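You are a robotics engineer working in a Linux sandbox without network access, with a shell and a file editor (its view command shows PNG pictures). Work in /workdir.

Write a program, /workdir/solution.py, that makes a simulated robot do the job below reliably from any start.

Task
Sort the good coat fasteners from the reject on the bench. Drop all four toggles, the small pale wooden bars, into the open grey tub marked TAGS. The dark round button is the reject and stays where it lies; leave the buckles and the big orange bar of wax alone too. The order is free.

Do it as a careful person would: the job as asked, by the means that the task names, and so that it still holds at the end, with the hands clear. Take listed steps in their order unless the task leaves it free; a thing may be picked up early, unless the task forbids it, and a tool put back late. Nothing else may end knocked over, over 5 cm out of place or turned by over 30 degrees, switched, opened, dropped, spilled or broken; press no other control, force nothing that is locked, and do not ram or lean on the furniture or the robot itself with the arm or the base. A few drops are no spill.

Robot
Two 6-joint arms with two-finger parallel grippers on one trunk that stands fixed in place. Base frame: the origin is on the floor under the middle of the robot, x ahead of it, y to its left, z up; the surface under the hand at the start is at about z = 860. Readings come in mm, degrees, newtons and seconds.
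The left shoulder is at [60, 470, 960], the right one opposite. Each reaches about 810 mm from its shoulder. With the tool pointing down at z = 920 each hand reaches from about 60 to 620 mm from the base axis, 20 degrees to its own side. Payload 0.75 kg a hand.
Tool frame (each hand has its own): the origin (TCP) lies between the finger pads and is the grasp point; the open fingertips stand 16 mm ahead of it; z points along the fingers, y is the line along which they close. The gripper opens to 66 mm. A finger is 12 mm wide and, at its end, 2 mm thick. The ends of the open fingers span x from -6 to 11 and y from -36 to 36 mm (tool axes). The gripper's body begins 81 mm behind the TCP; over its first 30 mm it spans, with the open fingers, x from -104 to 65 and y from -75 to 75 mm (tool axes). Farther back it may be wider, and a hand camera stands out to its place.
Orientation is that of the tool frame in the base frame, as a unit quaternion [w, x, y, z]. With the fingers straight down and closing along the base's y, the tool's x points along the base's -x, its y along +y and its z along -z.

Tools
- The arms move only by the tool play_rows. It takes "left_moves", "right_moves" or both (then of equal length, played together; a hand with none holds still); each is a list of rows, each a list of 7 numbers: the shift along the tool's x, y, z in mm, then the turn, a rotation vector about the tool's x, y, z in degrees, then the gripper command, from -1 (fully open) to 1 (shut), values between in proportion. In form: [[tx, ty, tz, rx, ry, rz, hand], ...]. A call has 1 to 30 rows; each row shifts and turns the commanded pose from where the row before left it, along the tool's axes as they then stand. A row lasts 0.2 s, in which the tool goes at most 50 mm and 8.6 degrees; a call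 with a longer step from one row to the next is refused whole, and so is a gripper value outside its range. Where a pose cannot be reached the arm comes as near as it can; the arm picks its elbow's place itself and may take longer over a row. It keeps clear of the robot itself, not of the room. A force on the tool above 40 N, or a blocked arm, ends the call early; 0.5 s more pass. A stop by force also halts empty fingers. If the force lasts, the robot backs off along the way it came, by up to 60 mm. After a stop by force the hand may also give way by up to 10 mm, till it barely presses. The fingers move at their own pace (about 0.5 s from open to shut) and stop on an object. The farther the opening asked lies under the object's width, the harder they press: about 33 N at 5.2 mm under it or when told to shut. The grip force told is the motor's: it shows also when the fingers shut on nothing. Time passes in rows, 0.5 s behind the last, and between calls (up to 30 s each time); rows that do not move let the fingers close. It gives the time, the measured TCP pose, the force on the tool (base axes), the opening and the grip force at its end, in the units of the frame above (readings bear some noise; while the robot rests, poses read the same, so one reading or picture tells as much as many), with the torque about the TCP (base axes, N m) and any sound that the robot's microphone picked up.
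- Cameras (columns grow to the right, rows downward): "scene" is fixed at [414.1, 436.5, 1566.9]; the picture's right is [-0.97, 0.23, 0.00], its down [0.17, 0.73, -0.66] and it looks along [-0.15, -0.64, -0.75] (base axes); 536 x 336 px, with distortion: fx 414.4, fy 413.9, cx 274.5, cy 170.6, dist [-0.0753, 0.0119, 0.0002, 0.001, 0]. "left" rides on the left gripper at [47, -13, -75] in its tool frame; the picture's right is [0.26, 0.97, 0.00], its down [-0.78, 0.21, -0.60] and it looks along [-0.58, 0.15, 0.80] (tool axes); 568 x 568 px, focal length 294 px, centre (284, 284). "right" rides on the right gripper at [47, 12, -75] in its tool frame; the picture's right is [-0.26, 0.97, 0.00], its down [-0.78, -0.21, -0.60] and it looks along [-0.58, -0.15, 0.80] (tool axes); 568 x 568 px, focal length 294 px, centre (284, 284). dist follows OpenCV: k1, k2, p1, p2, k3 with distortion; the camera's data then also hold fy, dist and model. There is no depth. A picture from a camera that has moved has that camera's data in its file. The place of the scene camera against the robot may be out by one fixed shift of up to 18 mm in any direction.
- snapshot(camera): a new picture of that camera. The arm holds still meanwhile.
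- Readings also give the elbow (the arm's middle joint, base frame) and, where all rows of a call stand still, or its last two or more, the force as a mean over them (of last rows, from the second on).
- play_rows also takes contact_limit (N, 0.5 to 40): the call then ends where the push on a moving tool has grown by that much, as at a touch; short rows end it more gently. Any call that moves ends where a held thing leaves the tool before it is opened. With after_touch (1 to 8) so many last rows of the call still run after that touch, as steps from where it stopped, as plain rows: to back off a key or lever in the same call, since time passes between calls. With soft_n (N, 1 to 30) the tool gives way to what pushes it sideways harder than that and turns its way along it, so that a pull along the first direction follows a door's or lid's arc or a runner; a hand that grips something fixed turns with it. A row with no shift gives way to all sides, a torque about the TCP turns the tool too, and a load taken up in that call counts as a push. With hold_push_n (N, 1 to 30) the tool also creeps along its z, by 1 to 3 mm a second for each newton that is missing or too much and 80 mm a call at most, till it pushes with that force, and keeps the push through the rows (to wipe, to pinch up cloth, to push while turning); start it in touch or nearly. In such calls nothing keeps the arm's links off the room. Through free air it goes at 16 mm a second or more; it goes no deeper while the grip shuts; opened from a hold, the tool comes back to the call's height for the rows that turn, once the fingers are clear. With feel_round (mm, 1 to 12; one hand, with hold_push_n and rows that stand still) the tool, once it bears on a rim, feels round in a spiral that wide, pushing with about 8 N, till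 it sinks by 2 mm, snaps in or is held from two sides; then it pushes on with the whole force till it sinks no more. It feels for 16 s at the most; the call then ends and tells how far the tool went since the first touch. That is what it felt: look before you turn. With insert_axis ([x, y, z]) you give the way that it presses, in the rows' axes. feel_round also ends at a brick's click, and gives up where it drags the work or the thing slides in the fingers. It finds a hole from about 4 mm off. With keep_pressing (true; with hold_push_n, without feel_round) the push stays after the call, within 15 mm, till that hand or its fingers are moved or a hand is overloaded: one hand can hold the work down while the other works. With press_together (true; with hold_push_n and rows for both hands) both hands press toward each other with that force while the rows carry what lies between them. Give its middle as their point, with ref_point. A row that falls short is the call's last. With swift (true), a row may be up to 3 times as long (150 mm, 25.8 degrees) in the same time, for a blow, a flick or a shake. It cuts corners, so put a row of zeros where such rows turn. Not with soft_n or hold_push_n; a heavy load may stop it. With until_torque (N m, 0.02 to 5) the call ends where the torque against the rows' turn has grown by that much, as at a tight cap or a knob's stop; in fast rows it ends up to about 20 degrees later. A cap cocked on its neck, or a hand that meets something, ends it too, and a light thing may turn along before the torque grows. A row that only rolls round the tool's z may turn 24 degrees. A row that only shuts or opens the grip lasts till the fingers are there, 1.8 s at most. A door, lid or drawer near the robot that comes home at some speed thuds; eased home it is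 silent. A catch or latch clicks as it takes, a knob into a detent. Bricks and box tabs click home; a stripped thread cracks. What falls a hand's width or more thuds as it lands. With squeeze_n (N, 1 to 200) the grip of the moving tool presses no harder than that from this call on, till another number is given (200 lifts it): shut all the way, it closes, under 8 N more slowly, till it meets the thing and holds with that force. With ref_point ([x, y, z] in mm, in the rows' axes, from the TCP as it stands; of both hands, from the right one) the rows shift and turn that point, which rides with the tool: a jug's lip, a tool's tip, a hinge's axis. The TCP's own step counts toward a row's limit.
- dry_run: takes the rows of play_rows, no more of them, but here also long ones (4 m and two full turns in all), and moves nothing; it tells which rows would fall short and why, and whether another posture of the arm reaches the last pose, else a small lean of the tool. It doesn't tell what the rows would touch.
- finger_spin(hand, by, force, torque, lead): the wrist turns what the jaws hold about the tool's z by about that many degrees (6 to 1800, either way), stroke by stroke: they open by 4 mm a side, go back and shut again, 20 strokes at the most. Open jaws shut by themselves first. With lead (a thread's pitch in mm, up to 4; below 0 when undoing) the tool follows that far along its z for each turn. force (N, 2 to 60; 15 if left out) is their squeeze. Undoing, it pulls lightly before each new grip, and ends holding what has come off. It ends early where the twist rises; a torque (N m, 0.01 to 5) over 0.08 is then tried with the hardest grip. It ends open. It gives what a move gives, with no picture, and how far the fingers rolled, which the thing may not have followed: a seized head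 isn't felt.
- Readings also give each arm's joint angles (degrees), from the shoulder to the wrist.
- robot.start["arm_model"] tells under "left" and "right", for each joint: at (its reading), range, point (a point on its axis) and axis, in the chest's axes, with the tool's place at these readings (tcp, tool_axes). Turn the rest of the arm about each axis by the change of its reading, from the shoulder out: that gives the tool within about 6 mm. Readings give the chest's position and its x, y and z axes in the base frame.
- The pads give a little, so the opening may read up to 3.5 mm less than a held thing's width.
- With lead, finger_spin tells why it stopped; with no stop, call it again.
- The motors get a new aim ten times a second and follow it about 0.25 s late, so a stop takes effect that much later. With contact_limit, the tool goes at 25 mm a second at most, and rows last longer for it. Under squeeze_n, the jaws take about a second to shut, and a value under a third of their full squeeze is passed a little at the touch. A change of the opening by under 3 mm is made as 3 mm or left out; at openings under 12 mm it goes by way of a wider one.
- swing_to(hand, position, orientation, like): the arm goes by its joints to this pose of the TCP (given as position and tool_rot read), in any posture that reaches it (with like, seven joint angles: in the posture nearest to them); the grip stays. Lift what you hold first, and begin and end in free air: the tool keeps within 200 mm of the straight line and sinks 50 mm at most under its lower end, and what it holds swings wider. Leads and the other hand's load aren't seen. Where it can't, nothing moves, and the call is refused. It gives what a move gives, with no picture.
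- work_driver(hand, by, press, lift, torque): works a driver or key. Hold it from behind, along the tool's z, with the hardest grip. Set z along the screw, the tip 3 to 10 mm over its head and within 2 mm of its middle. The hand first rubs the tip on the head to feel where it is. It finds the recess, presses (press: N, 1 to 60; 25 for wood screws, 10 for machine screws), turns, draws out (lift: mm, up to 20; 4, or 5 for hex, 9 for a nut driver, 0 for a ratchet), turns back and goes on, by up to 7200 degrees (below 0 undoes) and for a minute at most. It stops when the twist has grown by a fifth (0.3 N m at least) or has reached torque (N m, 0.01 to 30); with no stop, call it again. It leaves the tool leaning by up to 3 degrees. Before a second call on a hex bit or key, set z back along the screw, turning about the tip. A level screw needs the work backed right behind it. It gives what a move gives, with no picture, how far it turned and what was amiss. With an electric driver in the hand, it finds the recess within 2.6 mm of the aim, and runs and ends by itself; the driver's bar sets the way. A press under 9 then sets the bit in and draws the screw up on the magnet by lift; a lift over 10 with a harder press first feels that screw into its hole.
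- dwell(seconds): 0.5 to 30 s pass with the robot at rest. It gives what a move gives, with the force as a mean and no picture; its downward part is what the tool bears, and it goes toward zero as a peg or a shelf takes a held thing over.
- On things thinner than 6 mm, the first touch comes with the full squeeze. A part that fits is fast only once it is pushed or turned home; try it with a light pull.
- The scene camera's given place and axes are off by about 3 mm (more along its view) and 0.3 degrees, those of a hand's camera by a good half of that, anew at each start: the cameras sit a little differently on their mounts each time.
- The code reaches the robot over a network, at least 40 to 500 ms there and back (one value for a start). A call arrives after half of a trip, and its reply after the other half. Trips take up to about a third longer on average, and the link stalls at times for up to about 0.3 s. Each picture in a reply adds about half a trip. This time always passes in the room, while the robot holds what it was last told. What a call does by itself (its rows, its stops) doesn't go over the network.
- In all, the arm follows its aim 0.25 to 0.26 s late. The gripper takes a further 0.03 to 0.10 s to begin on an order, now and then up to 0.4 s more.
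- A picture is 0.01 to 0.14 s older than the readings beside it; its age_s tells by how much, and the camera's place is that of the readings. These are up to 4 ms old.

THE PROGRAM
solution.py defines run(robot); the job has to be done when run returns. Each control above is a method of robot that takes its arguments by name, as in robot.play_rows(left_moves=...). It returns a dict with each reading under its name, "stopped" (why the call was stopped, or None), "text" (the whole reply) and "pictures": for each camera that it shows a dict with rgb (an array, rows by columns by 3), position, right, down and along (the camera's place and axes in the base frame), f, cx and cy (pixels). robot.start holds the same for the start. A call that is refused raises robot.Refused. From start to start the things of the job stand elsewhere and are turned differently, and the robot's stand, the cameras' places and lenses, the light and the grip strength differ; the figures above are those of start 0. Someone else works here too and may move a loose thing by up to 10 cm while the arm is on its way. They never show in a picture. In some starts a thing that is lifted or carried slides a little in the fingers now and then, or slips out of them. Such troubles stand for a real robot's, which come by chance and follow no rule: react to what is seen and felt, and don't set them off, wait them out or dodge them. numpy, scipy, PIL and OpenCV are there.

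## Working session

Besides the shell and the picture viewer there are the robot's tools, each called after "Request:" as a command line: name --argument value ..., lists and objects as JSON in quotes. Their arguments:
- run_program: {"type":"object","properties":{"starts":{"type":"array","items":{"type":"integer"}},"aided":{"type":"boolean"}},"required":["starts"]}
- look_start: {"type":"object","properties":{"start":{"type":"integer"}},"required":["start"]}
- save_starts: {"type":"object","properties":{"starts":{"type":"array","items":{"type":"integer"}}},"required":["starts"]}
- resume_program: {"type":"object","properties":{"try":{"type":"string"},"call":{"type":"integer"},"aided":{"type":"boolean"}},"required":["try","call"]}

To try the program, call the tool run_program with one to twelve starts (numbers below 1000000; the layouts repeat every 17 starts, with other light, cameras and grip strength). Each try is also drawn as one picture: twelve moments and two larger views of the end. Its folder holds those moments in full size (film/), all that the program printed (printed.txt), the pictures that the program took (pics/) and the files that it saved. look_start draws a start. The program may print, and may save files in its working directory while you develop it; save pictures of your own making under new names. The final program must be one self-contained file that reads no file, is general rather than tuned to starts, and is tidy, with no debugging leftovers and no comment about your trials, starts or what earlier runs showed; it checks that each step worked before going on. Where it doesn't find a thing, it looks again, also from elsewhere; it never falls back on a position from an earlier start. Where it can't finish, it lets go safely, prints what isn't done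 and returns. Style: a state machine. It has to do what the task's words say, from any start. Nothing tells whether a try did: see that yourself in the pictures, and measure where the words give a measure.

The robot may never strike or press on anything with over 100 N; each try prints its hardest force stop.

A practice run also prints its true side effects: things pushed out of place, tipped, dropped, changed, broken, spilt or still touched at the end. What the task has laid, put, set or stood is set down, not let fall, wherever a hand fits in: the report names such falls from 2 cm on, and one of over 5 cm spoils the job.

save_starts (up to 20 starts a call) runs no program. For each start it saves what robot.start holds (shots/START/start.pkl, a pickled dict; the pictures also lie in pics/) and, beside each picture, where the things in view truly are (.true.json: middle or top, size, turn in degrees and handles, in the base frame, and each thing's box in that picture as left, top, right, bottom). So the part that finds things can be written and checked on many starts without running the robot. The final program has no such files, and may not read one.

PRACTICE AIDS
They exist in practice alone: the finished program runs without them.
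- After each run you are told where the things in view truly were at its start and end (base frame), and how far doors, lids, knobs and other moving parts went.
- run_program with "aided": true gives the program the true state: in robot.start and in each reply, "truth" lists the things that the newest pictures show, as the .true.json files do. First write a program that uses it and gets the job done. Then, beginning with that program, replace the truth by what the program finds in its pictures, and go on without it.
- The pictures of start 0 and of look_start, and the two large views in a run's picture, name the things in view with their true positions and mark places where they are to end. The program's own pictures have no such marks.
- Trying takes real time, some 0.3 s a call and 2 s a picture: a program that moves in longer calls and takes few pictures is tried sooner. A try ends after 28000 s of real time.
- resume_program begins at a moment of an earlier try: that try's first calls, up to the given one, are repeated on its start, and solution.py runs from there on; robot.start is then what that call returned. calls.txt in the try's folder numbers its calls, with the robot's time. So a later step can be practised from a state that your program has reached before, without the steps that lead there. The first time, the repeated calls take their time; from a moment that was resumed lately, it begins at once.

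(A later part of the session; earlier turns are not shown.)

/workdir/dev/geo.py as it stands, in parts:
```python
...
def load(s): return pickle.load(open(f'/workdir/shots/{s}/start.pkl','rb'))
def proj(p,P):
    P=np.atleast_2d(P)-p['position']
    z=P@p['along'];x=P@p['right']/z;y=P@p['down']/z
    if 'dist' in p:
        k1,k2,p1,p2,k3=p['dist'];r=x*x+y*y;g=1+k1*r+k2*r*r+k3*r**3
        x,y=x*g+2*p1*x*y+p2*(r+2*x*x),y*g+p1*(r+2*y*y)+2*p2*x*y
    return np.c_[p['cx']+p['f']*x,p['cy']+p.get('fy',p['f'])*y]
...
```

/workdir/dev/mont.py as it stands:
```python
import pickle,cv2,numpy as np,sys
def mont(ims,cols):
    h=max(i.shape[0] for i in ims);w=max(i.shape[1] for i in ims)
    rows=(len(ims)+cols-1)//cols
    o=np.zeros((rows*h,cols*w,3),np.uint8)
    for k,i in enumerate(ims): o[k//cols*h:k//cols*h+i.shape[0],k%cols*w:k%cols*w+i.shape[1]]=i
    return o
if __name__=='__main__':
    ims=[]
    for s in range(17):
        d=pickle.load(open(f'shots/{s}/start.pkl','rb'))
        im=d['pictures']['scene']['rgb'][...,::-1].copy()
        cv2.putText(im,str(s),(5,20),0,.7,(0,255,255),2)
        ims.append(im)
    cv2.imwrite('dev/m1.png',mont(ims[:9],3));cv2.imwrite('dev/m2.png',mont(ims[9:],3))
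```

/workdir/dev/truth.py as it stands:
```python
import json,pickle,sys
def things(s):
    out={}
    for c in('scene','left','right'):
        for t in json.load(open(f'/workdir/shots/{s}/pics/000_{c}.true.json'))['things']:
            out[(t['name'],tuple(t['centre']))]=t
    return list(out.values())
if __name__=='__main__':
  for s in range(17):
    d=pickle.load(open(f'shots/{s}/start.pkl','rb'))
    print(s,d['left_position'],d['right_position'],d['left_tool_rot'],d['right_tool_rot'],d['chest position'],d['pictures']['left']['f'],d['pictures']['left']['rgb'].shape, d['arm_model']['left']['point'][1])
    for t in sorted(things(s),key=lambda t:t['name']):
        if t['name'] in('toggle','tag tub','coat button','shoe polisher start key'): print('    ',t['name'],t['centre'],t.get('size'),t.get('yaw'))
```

```bash
cd /workdir; ls runs/002_start0 runs/002_start0/pics | head -40; head -90 runs/002_start0/printed.txt; head -20 runs/002_start0/calls.txt
cat > dev/m.py <<'E'
from geo import *
from mont import mont
st,log=pickle.load(open('runs/002_start0/log.pkl','rb'))
ims=[]
for i,r in enumerate(log):
    im=r['pictures'][r['cam']]['rgb'][...,::-1].copy()
    p=r['pictures'][r['cam']]
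    for t in things(0):
        u=proj(p,t['centre'])[0]
        if abs(u).max()<2000: cv2.circle(im,tuple(np.int32(u)),4,(0,255,0),1)
    cv2.putText(im,str(i),(5,20),0,.7,(0,255,255),2);ims.append(im)
cv2.imwrite('dev/m1.png',cv2.resize(mont(ims[1:16],5),None,fx=.68,fy=.68,interpolation=cv2.INTER_AREA))
cv2.imwrite('dev/m2.png',cv2.resize(mont(ims[16:31],5),None,fx=.68,fy=.68,interpolation=cv2.INTER_AREA))
E
python3 dev/m.py
```

```text
runs/002_start0:
calls.txt
film
film.png
log.pkl
pics
printed.txt
solution.py

runs/002_start0/pics:
000_left.json
000_left.png
000_right.json
000_right.png
000_scene.json
000_scene.png
002_left.json
002_left.png
004_right.json
004_right.png
007_right.json
007_right.png
009_right.json
009_right.png
011_right.json
011_right.png
014_right.json
014_right.png
016_right.json
016_right.png
018_right.json
018_right.png
021_right.json
021_right.png
023_right.json
023_right.png
026_right.json
026_right.png
028_right.json
028_right.png
left [ 280.  380. 1130.] err [ 2.5  0.6 -0.8] [-0.5  0.1  0.1] None [] [10.4, -5.6, 7.5] 3.2 [21.5, -21.1, 0.0, 98.1, 0.6, 103.0, 21.7]
clock: 3.2
left_position: [282.5, 380.6, 1129.2]
left_tool_rot: [-0.001, -0.001, 1.0, -0.004]
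left_force: [10.4, -5.6, 7.5]
left_mean force: [10.31, -5.15, 7.39]
left_torque: [-0.02, -0.4, 0.05]
left_grip_width: 65.9
left_grip_force: 0.1
left_joint angles: [21.5, -21.1, 0.0, 98.1, 0.6, 103.0, 21.7]
left_elbow: [11.0, 489.0, 1261.3]
right_position: [315.8, -160.1, 1106.6]
right_tool_rot: [-0.003, 0.0, 1.0, -0.003]
right_force: [0.3, 0.7, 1.2]
right_mean force: [-0.25, 0.08, 0.28]
right_torque: [-0.02, 0.02, -0.01]
right_grip_width: 65.9
right_grip_force: 0.1
right_joint angles: [50.5, 9.8, 0.0, 68.5, 0.0, 102.3, 50.4]
right_elbow: [129.8, -385.1, 1245.1]
left joints allow a turn about the tool's z of: [190.0, -150.0]
chest position: [-0.0, -0.1, 960.0]
chest axes: [[1.0, 0.0, 0.0], [0.0, 1.0, 0.0], [0.0, 0.0, 1.0]]
taken dict_keys(['stopped', 'text', 'taken', 'truth', 'pictures'])
right [ 300. -200. 1150.] err [ 2.8  3.9 -7.4] [-0.8  0.7 -0.2] None [] [7.6, 9.1, 2.8] 4.9 [48.4, 4.5, 0.0, 68.5, 0.0, 108.2, 48.6]
right [ 380. -200. 1150.] err [-4.6 -4.6 11.1] [ 1. -1.  0.] None [] [-17.3, -13.3, -18.2] 6.7 [40.0, 15.0, 0.0, 50.0, 0.2, 113.6, 40.0]
right [ 380.  -50. 1150.] err [ -1.4 -85.7   1.9] [ 0.5 -0.2  0.2] None [] [6.9, 6.2, 7.1] 8.3 [46.3, 34.5, 0.0, 19.1, 0.2, 126.0, 46.1]
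right [ 300.  -50. 1150.] err [ 43.6 -53.2   1.8] [ 0.8 -0.5  0.3] None [] [3.4, 3.5, 7.1] 9.4 [52.2, 35.0, 0.0, 18.1, 0.2, 126.1, 52.0]
right [ 300.    0. 1050.] err [ 0.5  0.1 -0.2] [-0.2 -0.3 -0.3] None [] [-12.8, -26.9, -12.2] 11.8 [63.1, 44.0, 0.0, 23.5, -0.3, 112.6, 63.1]
right [ 300. -100. 1050.] err [  0.5   4.3 -13.1] [-1.4  1.   0.2] None [] [12.3, 21.0, 7.9] 13.7 [57.2, 18.4, 0.0, 69.6, 0.1, 93.8, 57.0]
right [ 300. -100. 1050.] err [ 0.9  0.3 -1.3] [ 0.  -0.1 -0.3] None [] [9.0, 13.3, 1.3] 16.1 [56.9, 16.4, 0.0, 70.2, 0.0, 93.3, 12.3]
right [ 300. -100. 1050.] err [ 0.8 -1.2  1.2] [ 0.2 -0.1  0.8] None [] [10.6, 14.9, 3.1] 19.6 [56.8, 16.1, 0.0, 70.3, 0.1, 93.4, 101.0]
right [ 330. -100. 1050.] err [-0.2 -0.7  0.5] [-0.   0.1 -1.2] None [] [11.2, 19.4, 6.0] 22.1 [61.4, 12.3, 0.0, 78.1, -17.8, 80.6, 64.1]
right [ 330. -100. 1050.] err [-2.9 -3.6 13.3] [ 1.4 -0.9  0.7] None [] [-8.4, -12.5, -7.0] 25.5 [53.8, 18.1, 0.0, 64.9, 0.2, 95.3, 133.1]
right [ 330. -100. 1050.] err [-0.6  0.1  0.6] [ 0.2  0.5 -0.5] None [] [-11.8, -15.8, -8.5] 28.6 [53.7, 20.1, 0.0, 64.3, 0.5, 95.6, 54.1]
right [ 330. -100. 1050.] err [1.2 0.7 0. ] [-0.1 -0.2 -0.1] None [] [-7.7, -10.6, -4.0] 31.9 [53.9, 20.5, 0.0, 63.8, -0.3, 95.7, -26.1]
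right [ 330. -100. 1000.] err [ 1.2  1.5 -1.7] [-0.2 -0.1  0.8] None [] [5.7, 7.6, 6.6] 35.1 [54.0, 20.6, 0.0, 73.6, -0.2, 85.9, 53.1]
right [ 300. -150.  950.] err [-2.3  0.8 -9.3] [-1.1  0.7 -0.1] None [] [12.0, 16.0, 1.1] 36.8 [53.5, 12.1, 0.0, 97.5, 0.0, 71.8, 53.6]
right [ 300. -150. 1100.] err [-0.3 -4.1 -2.3] [-0.1  0.2 -0.3] None [] [0.0, -0.5, -5.6] 39.2 [52.7, 8.1, 0.0, 72.5, 0.1, 99.6, 53.1]
right [ 280. -380. 1130.] err [ 2.5 -0.8  3.3] [ 1.5 -0.3 -0.3] None [] [11.8, 5.8, 8.1] 41.9 [20.8, -21.5, 0.0, 97.6, 1.3, 103.0, 21.4]
left [ 300.  200. 1150.] err [-2.4  2.   2. ] [ 0.  -0.2 -0.2] None [] [-9.6, 12.4, -14.2] 44.3 [48.5, 2.6, 0.0, 69.0, -0.1, 108.3, 48.3]
left [ 380.  200. 1150.] err [ 0.  -2.3 -0.5] [ 0.1 -0.1 -0.1] None [] [-17.4, 13.5, -16.6] 46.0 [40.5, 17.2, 0.0, 49.1, -0.1, 113.7, 40.3]
left [ 380.   50. 1150.] err [ 1.9 87.8 -0.6] [ 0.  -0.1  0. ] None [] [-6.8, 7.7, -6.2] 47.4 [45.9, 34.6, 0.0, 19.5, 0.0, 125.9, 45.9]
left [ 300.   50. 1150.] err [46.5 53.  -2.5] [-0.1 -0.3 -0.1] None [] [3.5, -2.5, 4.8] 48.8 [52.1, 36.0, 0.0, 17.2, -0.1, 126.5, 51.9]
left [ 300.    0. 1050.] err [ 2.3 -0.5 -0.8] [ 0.1 -0.2  0.2] None [] [-11.4, 22.3, -10.4] 50.9 [62.8, 44.8, 0.0, 22.1, -0.3, 113.2, 62.9]
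left [ 300.  100. 1050.] err [  1.1  -3.2 -10.7] [1.3 1.  0.1] None [] [11.1, -19.6, 6.1] 52.9 [57.1, 18.1, 0.0, 69.5, 0.2, 94.0, 57.1]
left [ 300.  100. 1050.] err [-1.2  0.5  0.2] [-0.3  0.  -0.3] None [] [11.6, -18.5, 6.8] 55.2 [57.0, 16.0, 0.0, 70.7, 0.2, 93.1, 101.6]
left [ 300.  100. 1050.] err [-0.4  1.4  0.5] [-0.3 -0.1  0.5] None [] [9.4, -13.0, 4.4] 58.8 [56.9, 15.9, 0.0, 70.7, 0.1, 93.2, 12.4]
left [ 330.  100. 1050.] err [ 0.4 -1.  -0.7] [ 0.   0.1 -0.2] None [] [9.9, -17.0, 6.2] 61.3 [61.4, 12.4, 0.0, 78.1, -17.7, 80.2, 62.7]
left [ 330.  100. 1050.] err [-2.7  3.5 11.5] [-1.1 -0.8 -0.2] None [] [-6.5, 7.7, -5.2] 64.6 [53.9, 18.4, 0.0, 64.8, 0.0, 95.4, 133.7]
left [ 330.  100. 1050.] err [0.2 0.  0.8] [-0.1  0.1  0.5] None [] [-0.8, 1.3, 2.3] 67.8 [53.8, 20.2, 0.0, 64.1, 0.2, 95.7, 54.2]
left [ 330.  100. 1050.] err [ 1.2  0.1 -0.8] [0.2 0.  0.2] None [] [-2.9, 3.8, -0.4] 71.1 [53.8, 20.4, 0.0, 64.1, -0.1, 95.7, -26.1]
left [ 330.  100. 1000.] err [ 1.  -1.2 -0.4] [ 0.  -0.1 -0.6] None [] [6.0, -6.4, 6.4] 74.2 [53.9, 20.4, 0.0, 73.6, -0.1, 86.0, 53.3]
left [300. 150. 950.] err [-2.1 -0.8 -9.1] [ 1.3  0.8 -0.1] None [] [9.5, -15.4, 0.4] 76.0 [53.5, 12.3, 0.0, 97.1, -0.1, 72.2, 53.3]
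left [ 300.  150. 1100.] err [-0.7  3.4  1.5] [-0.2  0.   0.2] None [] [-2.6, 2.4, -4.7] 78.3 [52.9, 8.1, 0.0, 71.8, 0.1, 99.9, 53.0]
left [ 280.  380. 1130.] err [ 1.9 -1.1  0.9] [-1.3 -0.3  0.1] None [] [9.8, -5.6, 8.7] 81.0 [21.4, -21.5, 0.0, 98.1, 1.2, 102.7, 21.7]
1 3.2 s play_rows
2 3.3 s snapshot
3 4.9 s play_rows
4 5.0 s snapshot
5 6.7 s play_rows
6 6.8 s snapshot
7 8.3 s play_rows
8 8.4 s snapshot
9 9.4 s play_rows
10 9.5 s snapshot
11 11.8 s play_rows
12 11.9 s snapshot
13 13.7 s play_rows
14 13.8 s snapshot
15 16.1 s play_rows
16 16.1 s snapshot
17 19.6 s play_rows
18 19.7 s snapshot
19 22.1 s play_rows
20 22.2 s snapshot
```

View /workdir/dev/m1.png

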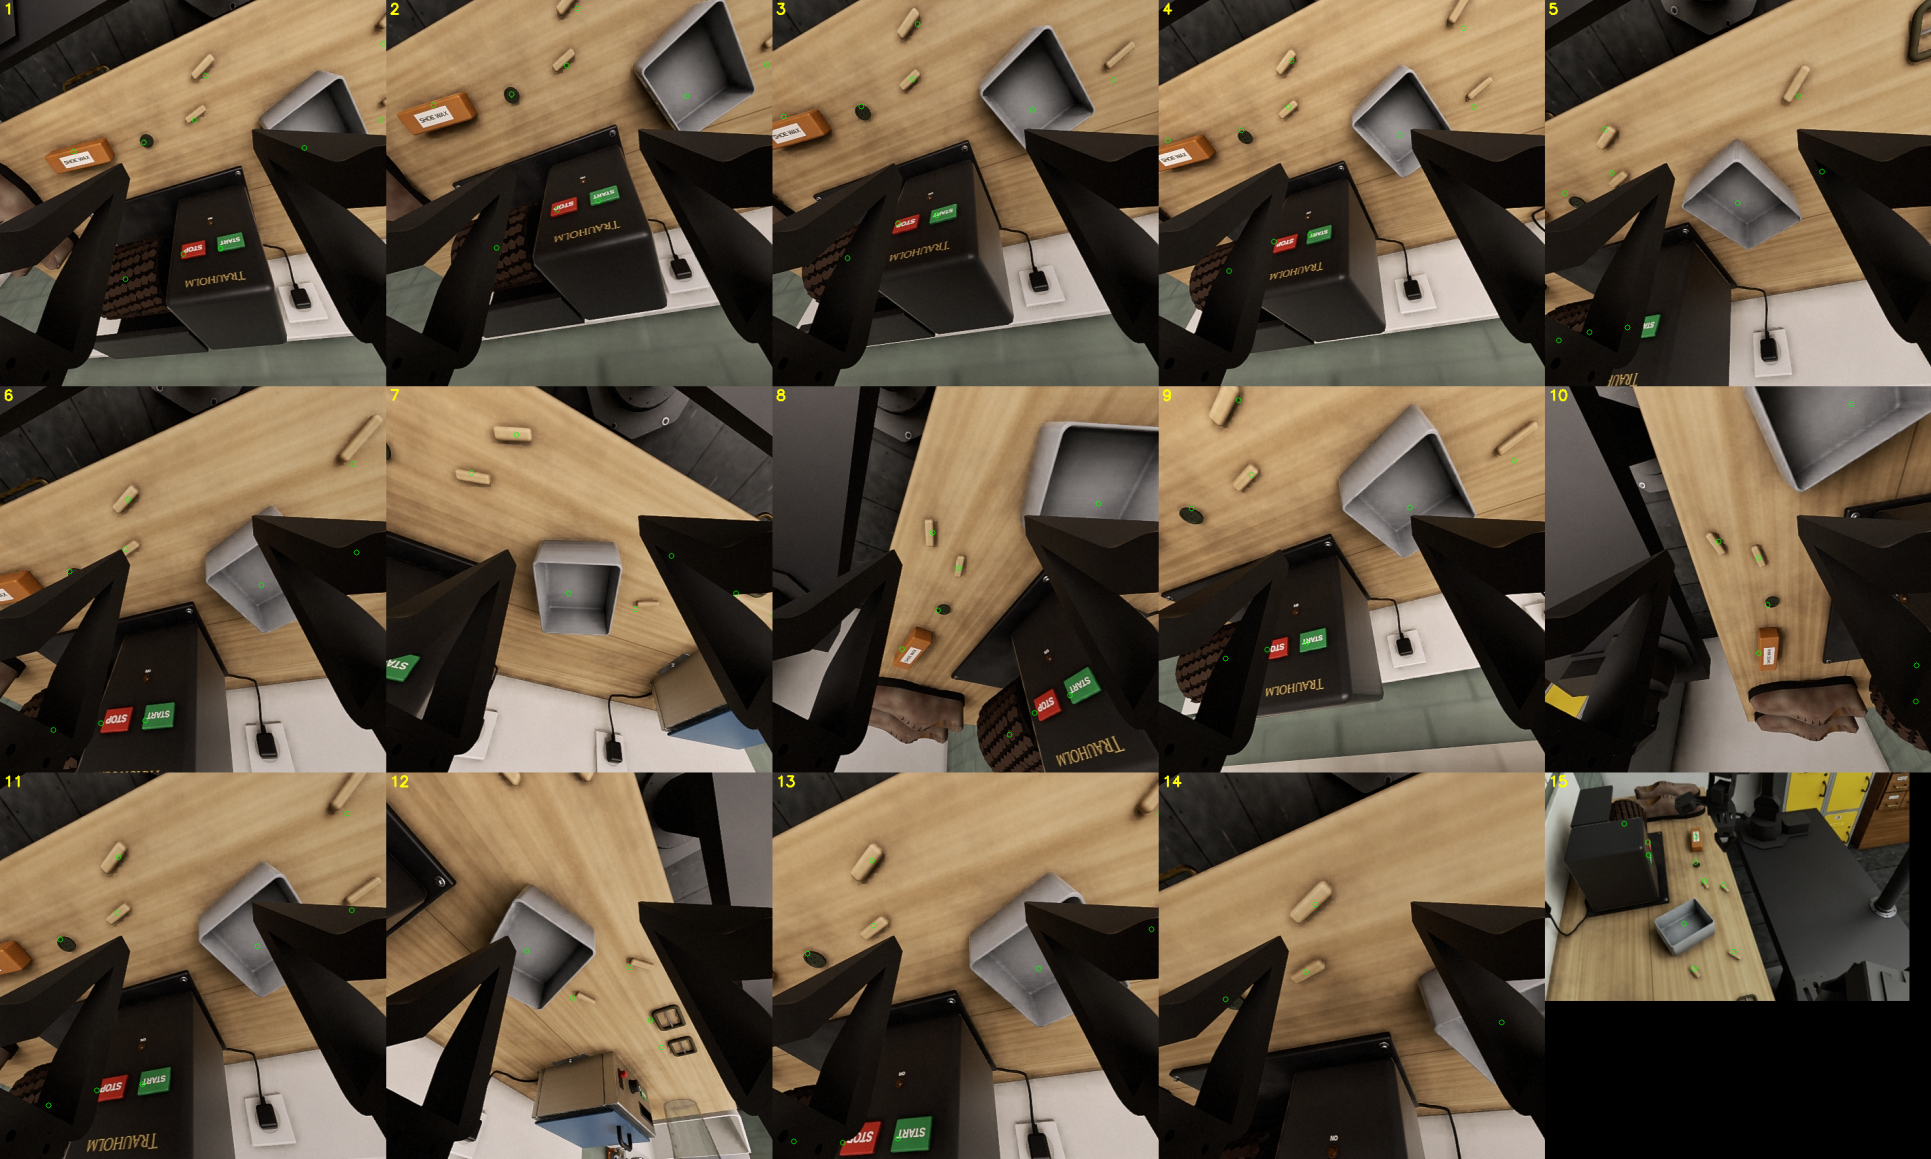

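```bash
cd /workdir; cat >> dev/geo.py <<'E'
def rectify(p,z,x0,x1,y0,y1,res=1.):
    xs=np.arange(x0,x1,res);ys=np.arange(y0,y1,res)
    X,Y=np.meshgrid(xs,ys,indexing='ij')
    P=np.c_[X.ravel(),Y.ravel(),np.full(X.size,z)]
    uv=proj(p,P);uv[(P-p['position'])@p['along']<10]=-100
    uv=uv.reshape(*X.shape,2).astype(np.float32)-0.5
    return cv2.remap(p['rgb'],uv[...,0],uv[...,1],cv2.INTER_CUBIC)
E
cat > dev/m.py <<'E'
from geo import *
from mont import mont
ims=[]
for s in range(17):
    d=load(s)
    for c in('right','left'):
        p=d['pictures'][c]
        if s<8: ims.append(rectify(p,867,200,560,*((-340,120) if c=='right' else (-120,340)))[...,::-1])
cv2.imwrite('dev/m1.png',mont(ims,4))
st,log=pickle.load(open('runs/002_start0/log.pkl','rb'))
ims=[log[i]['pictures'][log[i]['cam']]['rgb'][40:300,100:440,::-1] for i in (14,13,29,28)]
cv2.imwrite('dev/m2.png',cv2.resize(mont(ims,2),None,fx=2.5,fy=2.5,interpolation=cv2.INTER_CUBIC))
E
python3 dev/m.py
```

```text
(no output)
```

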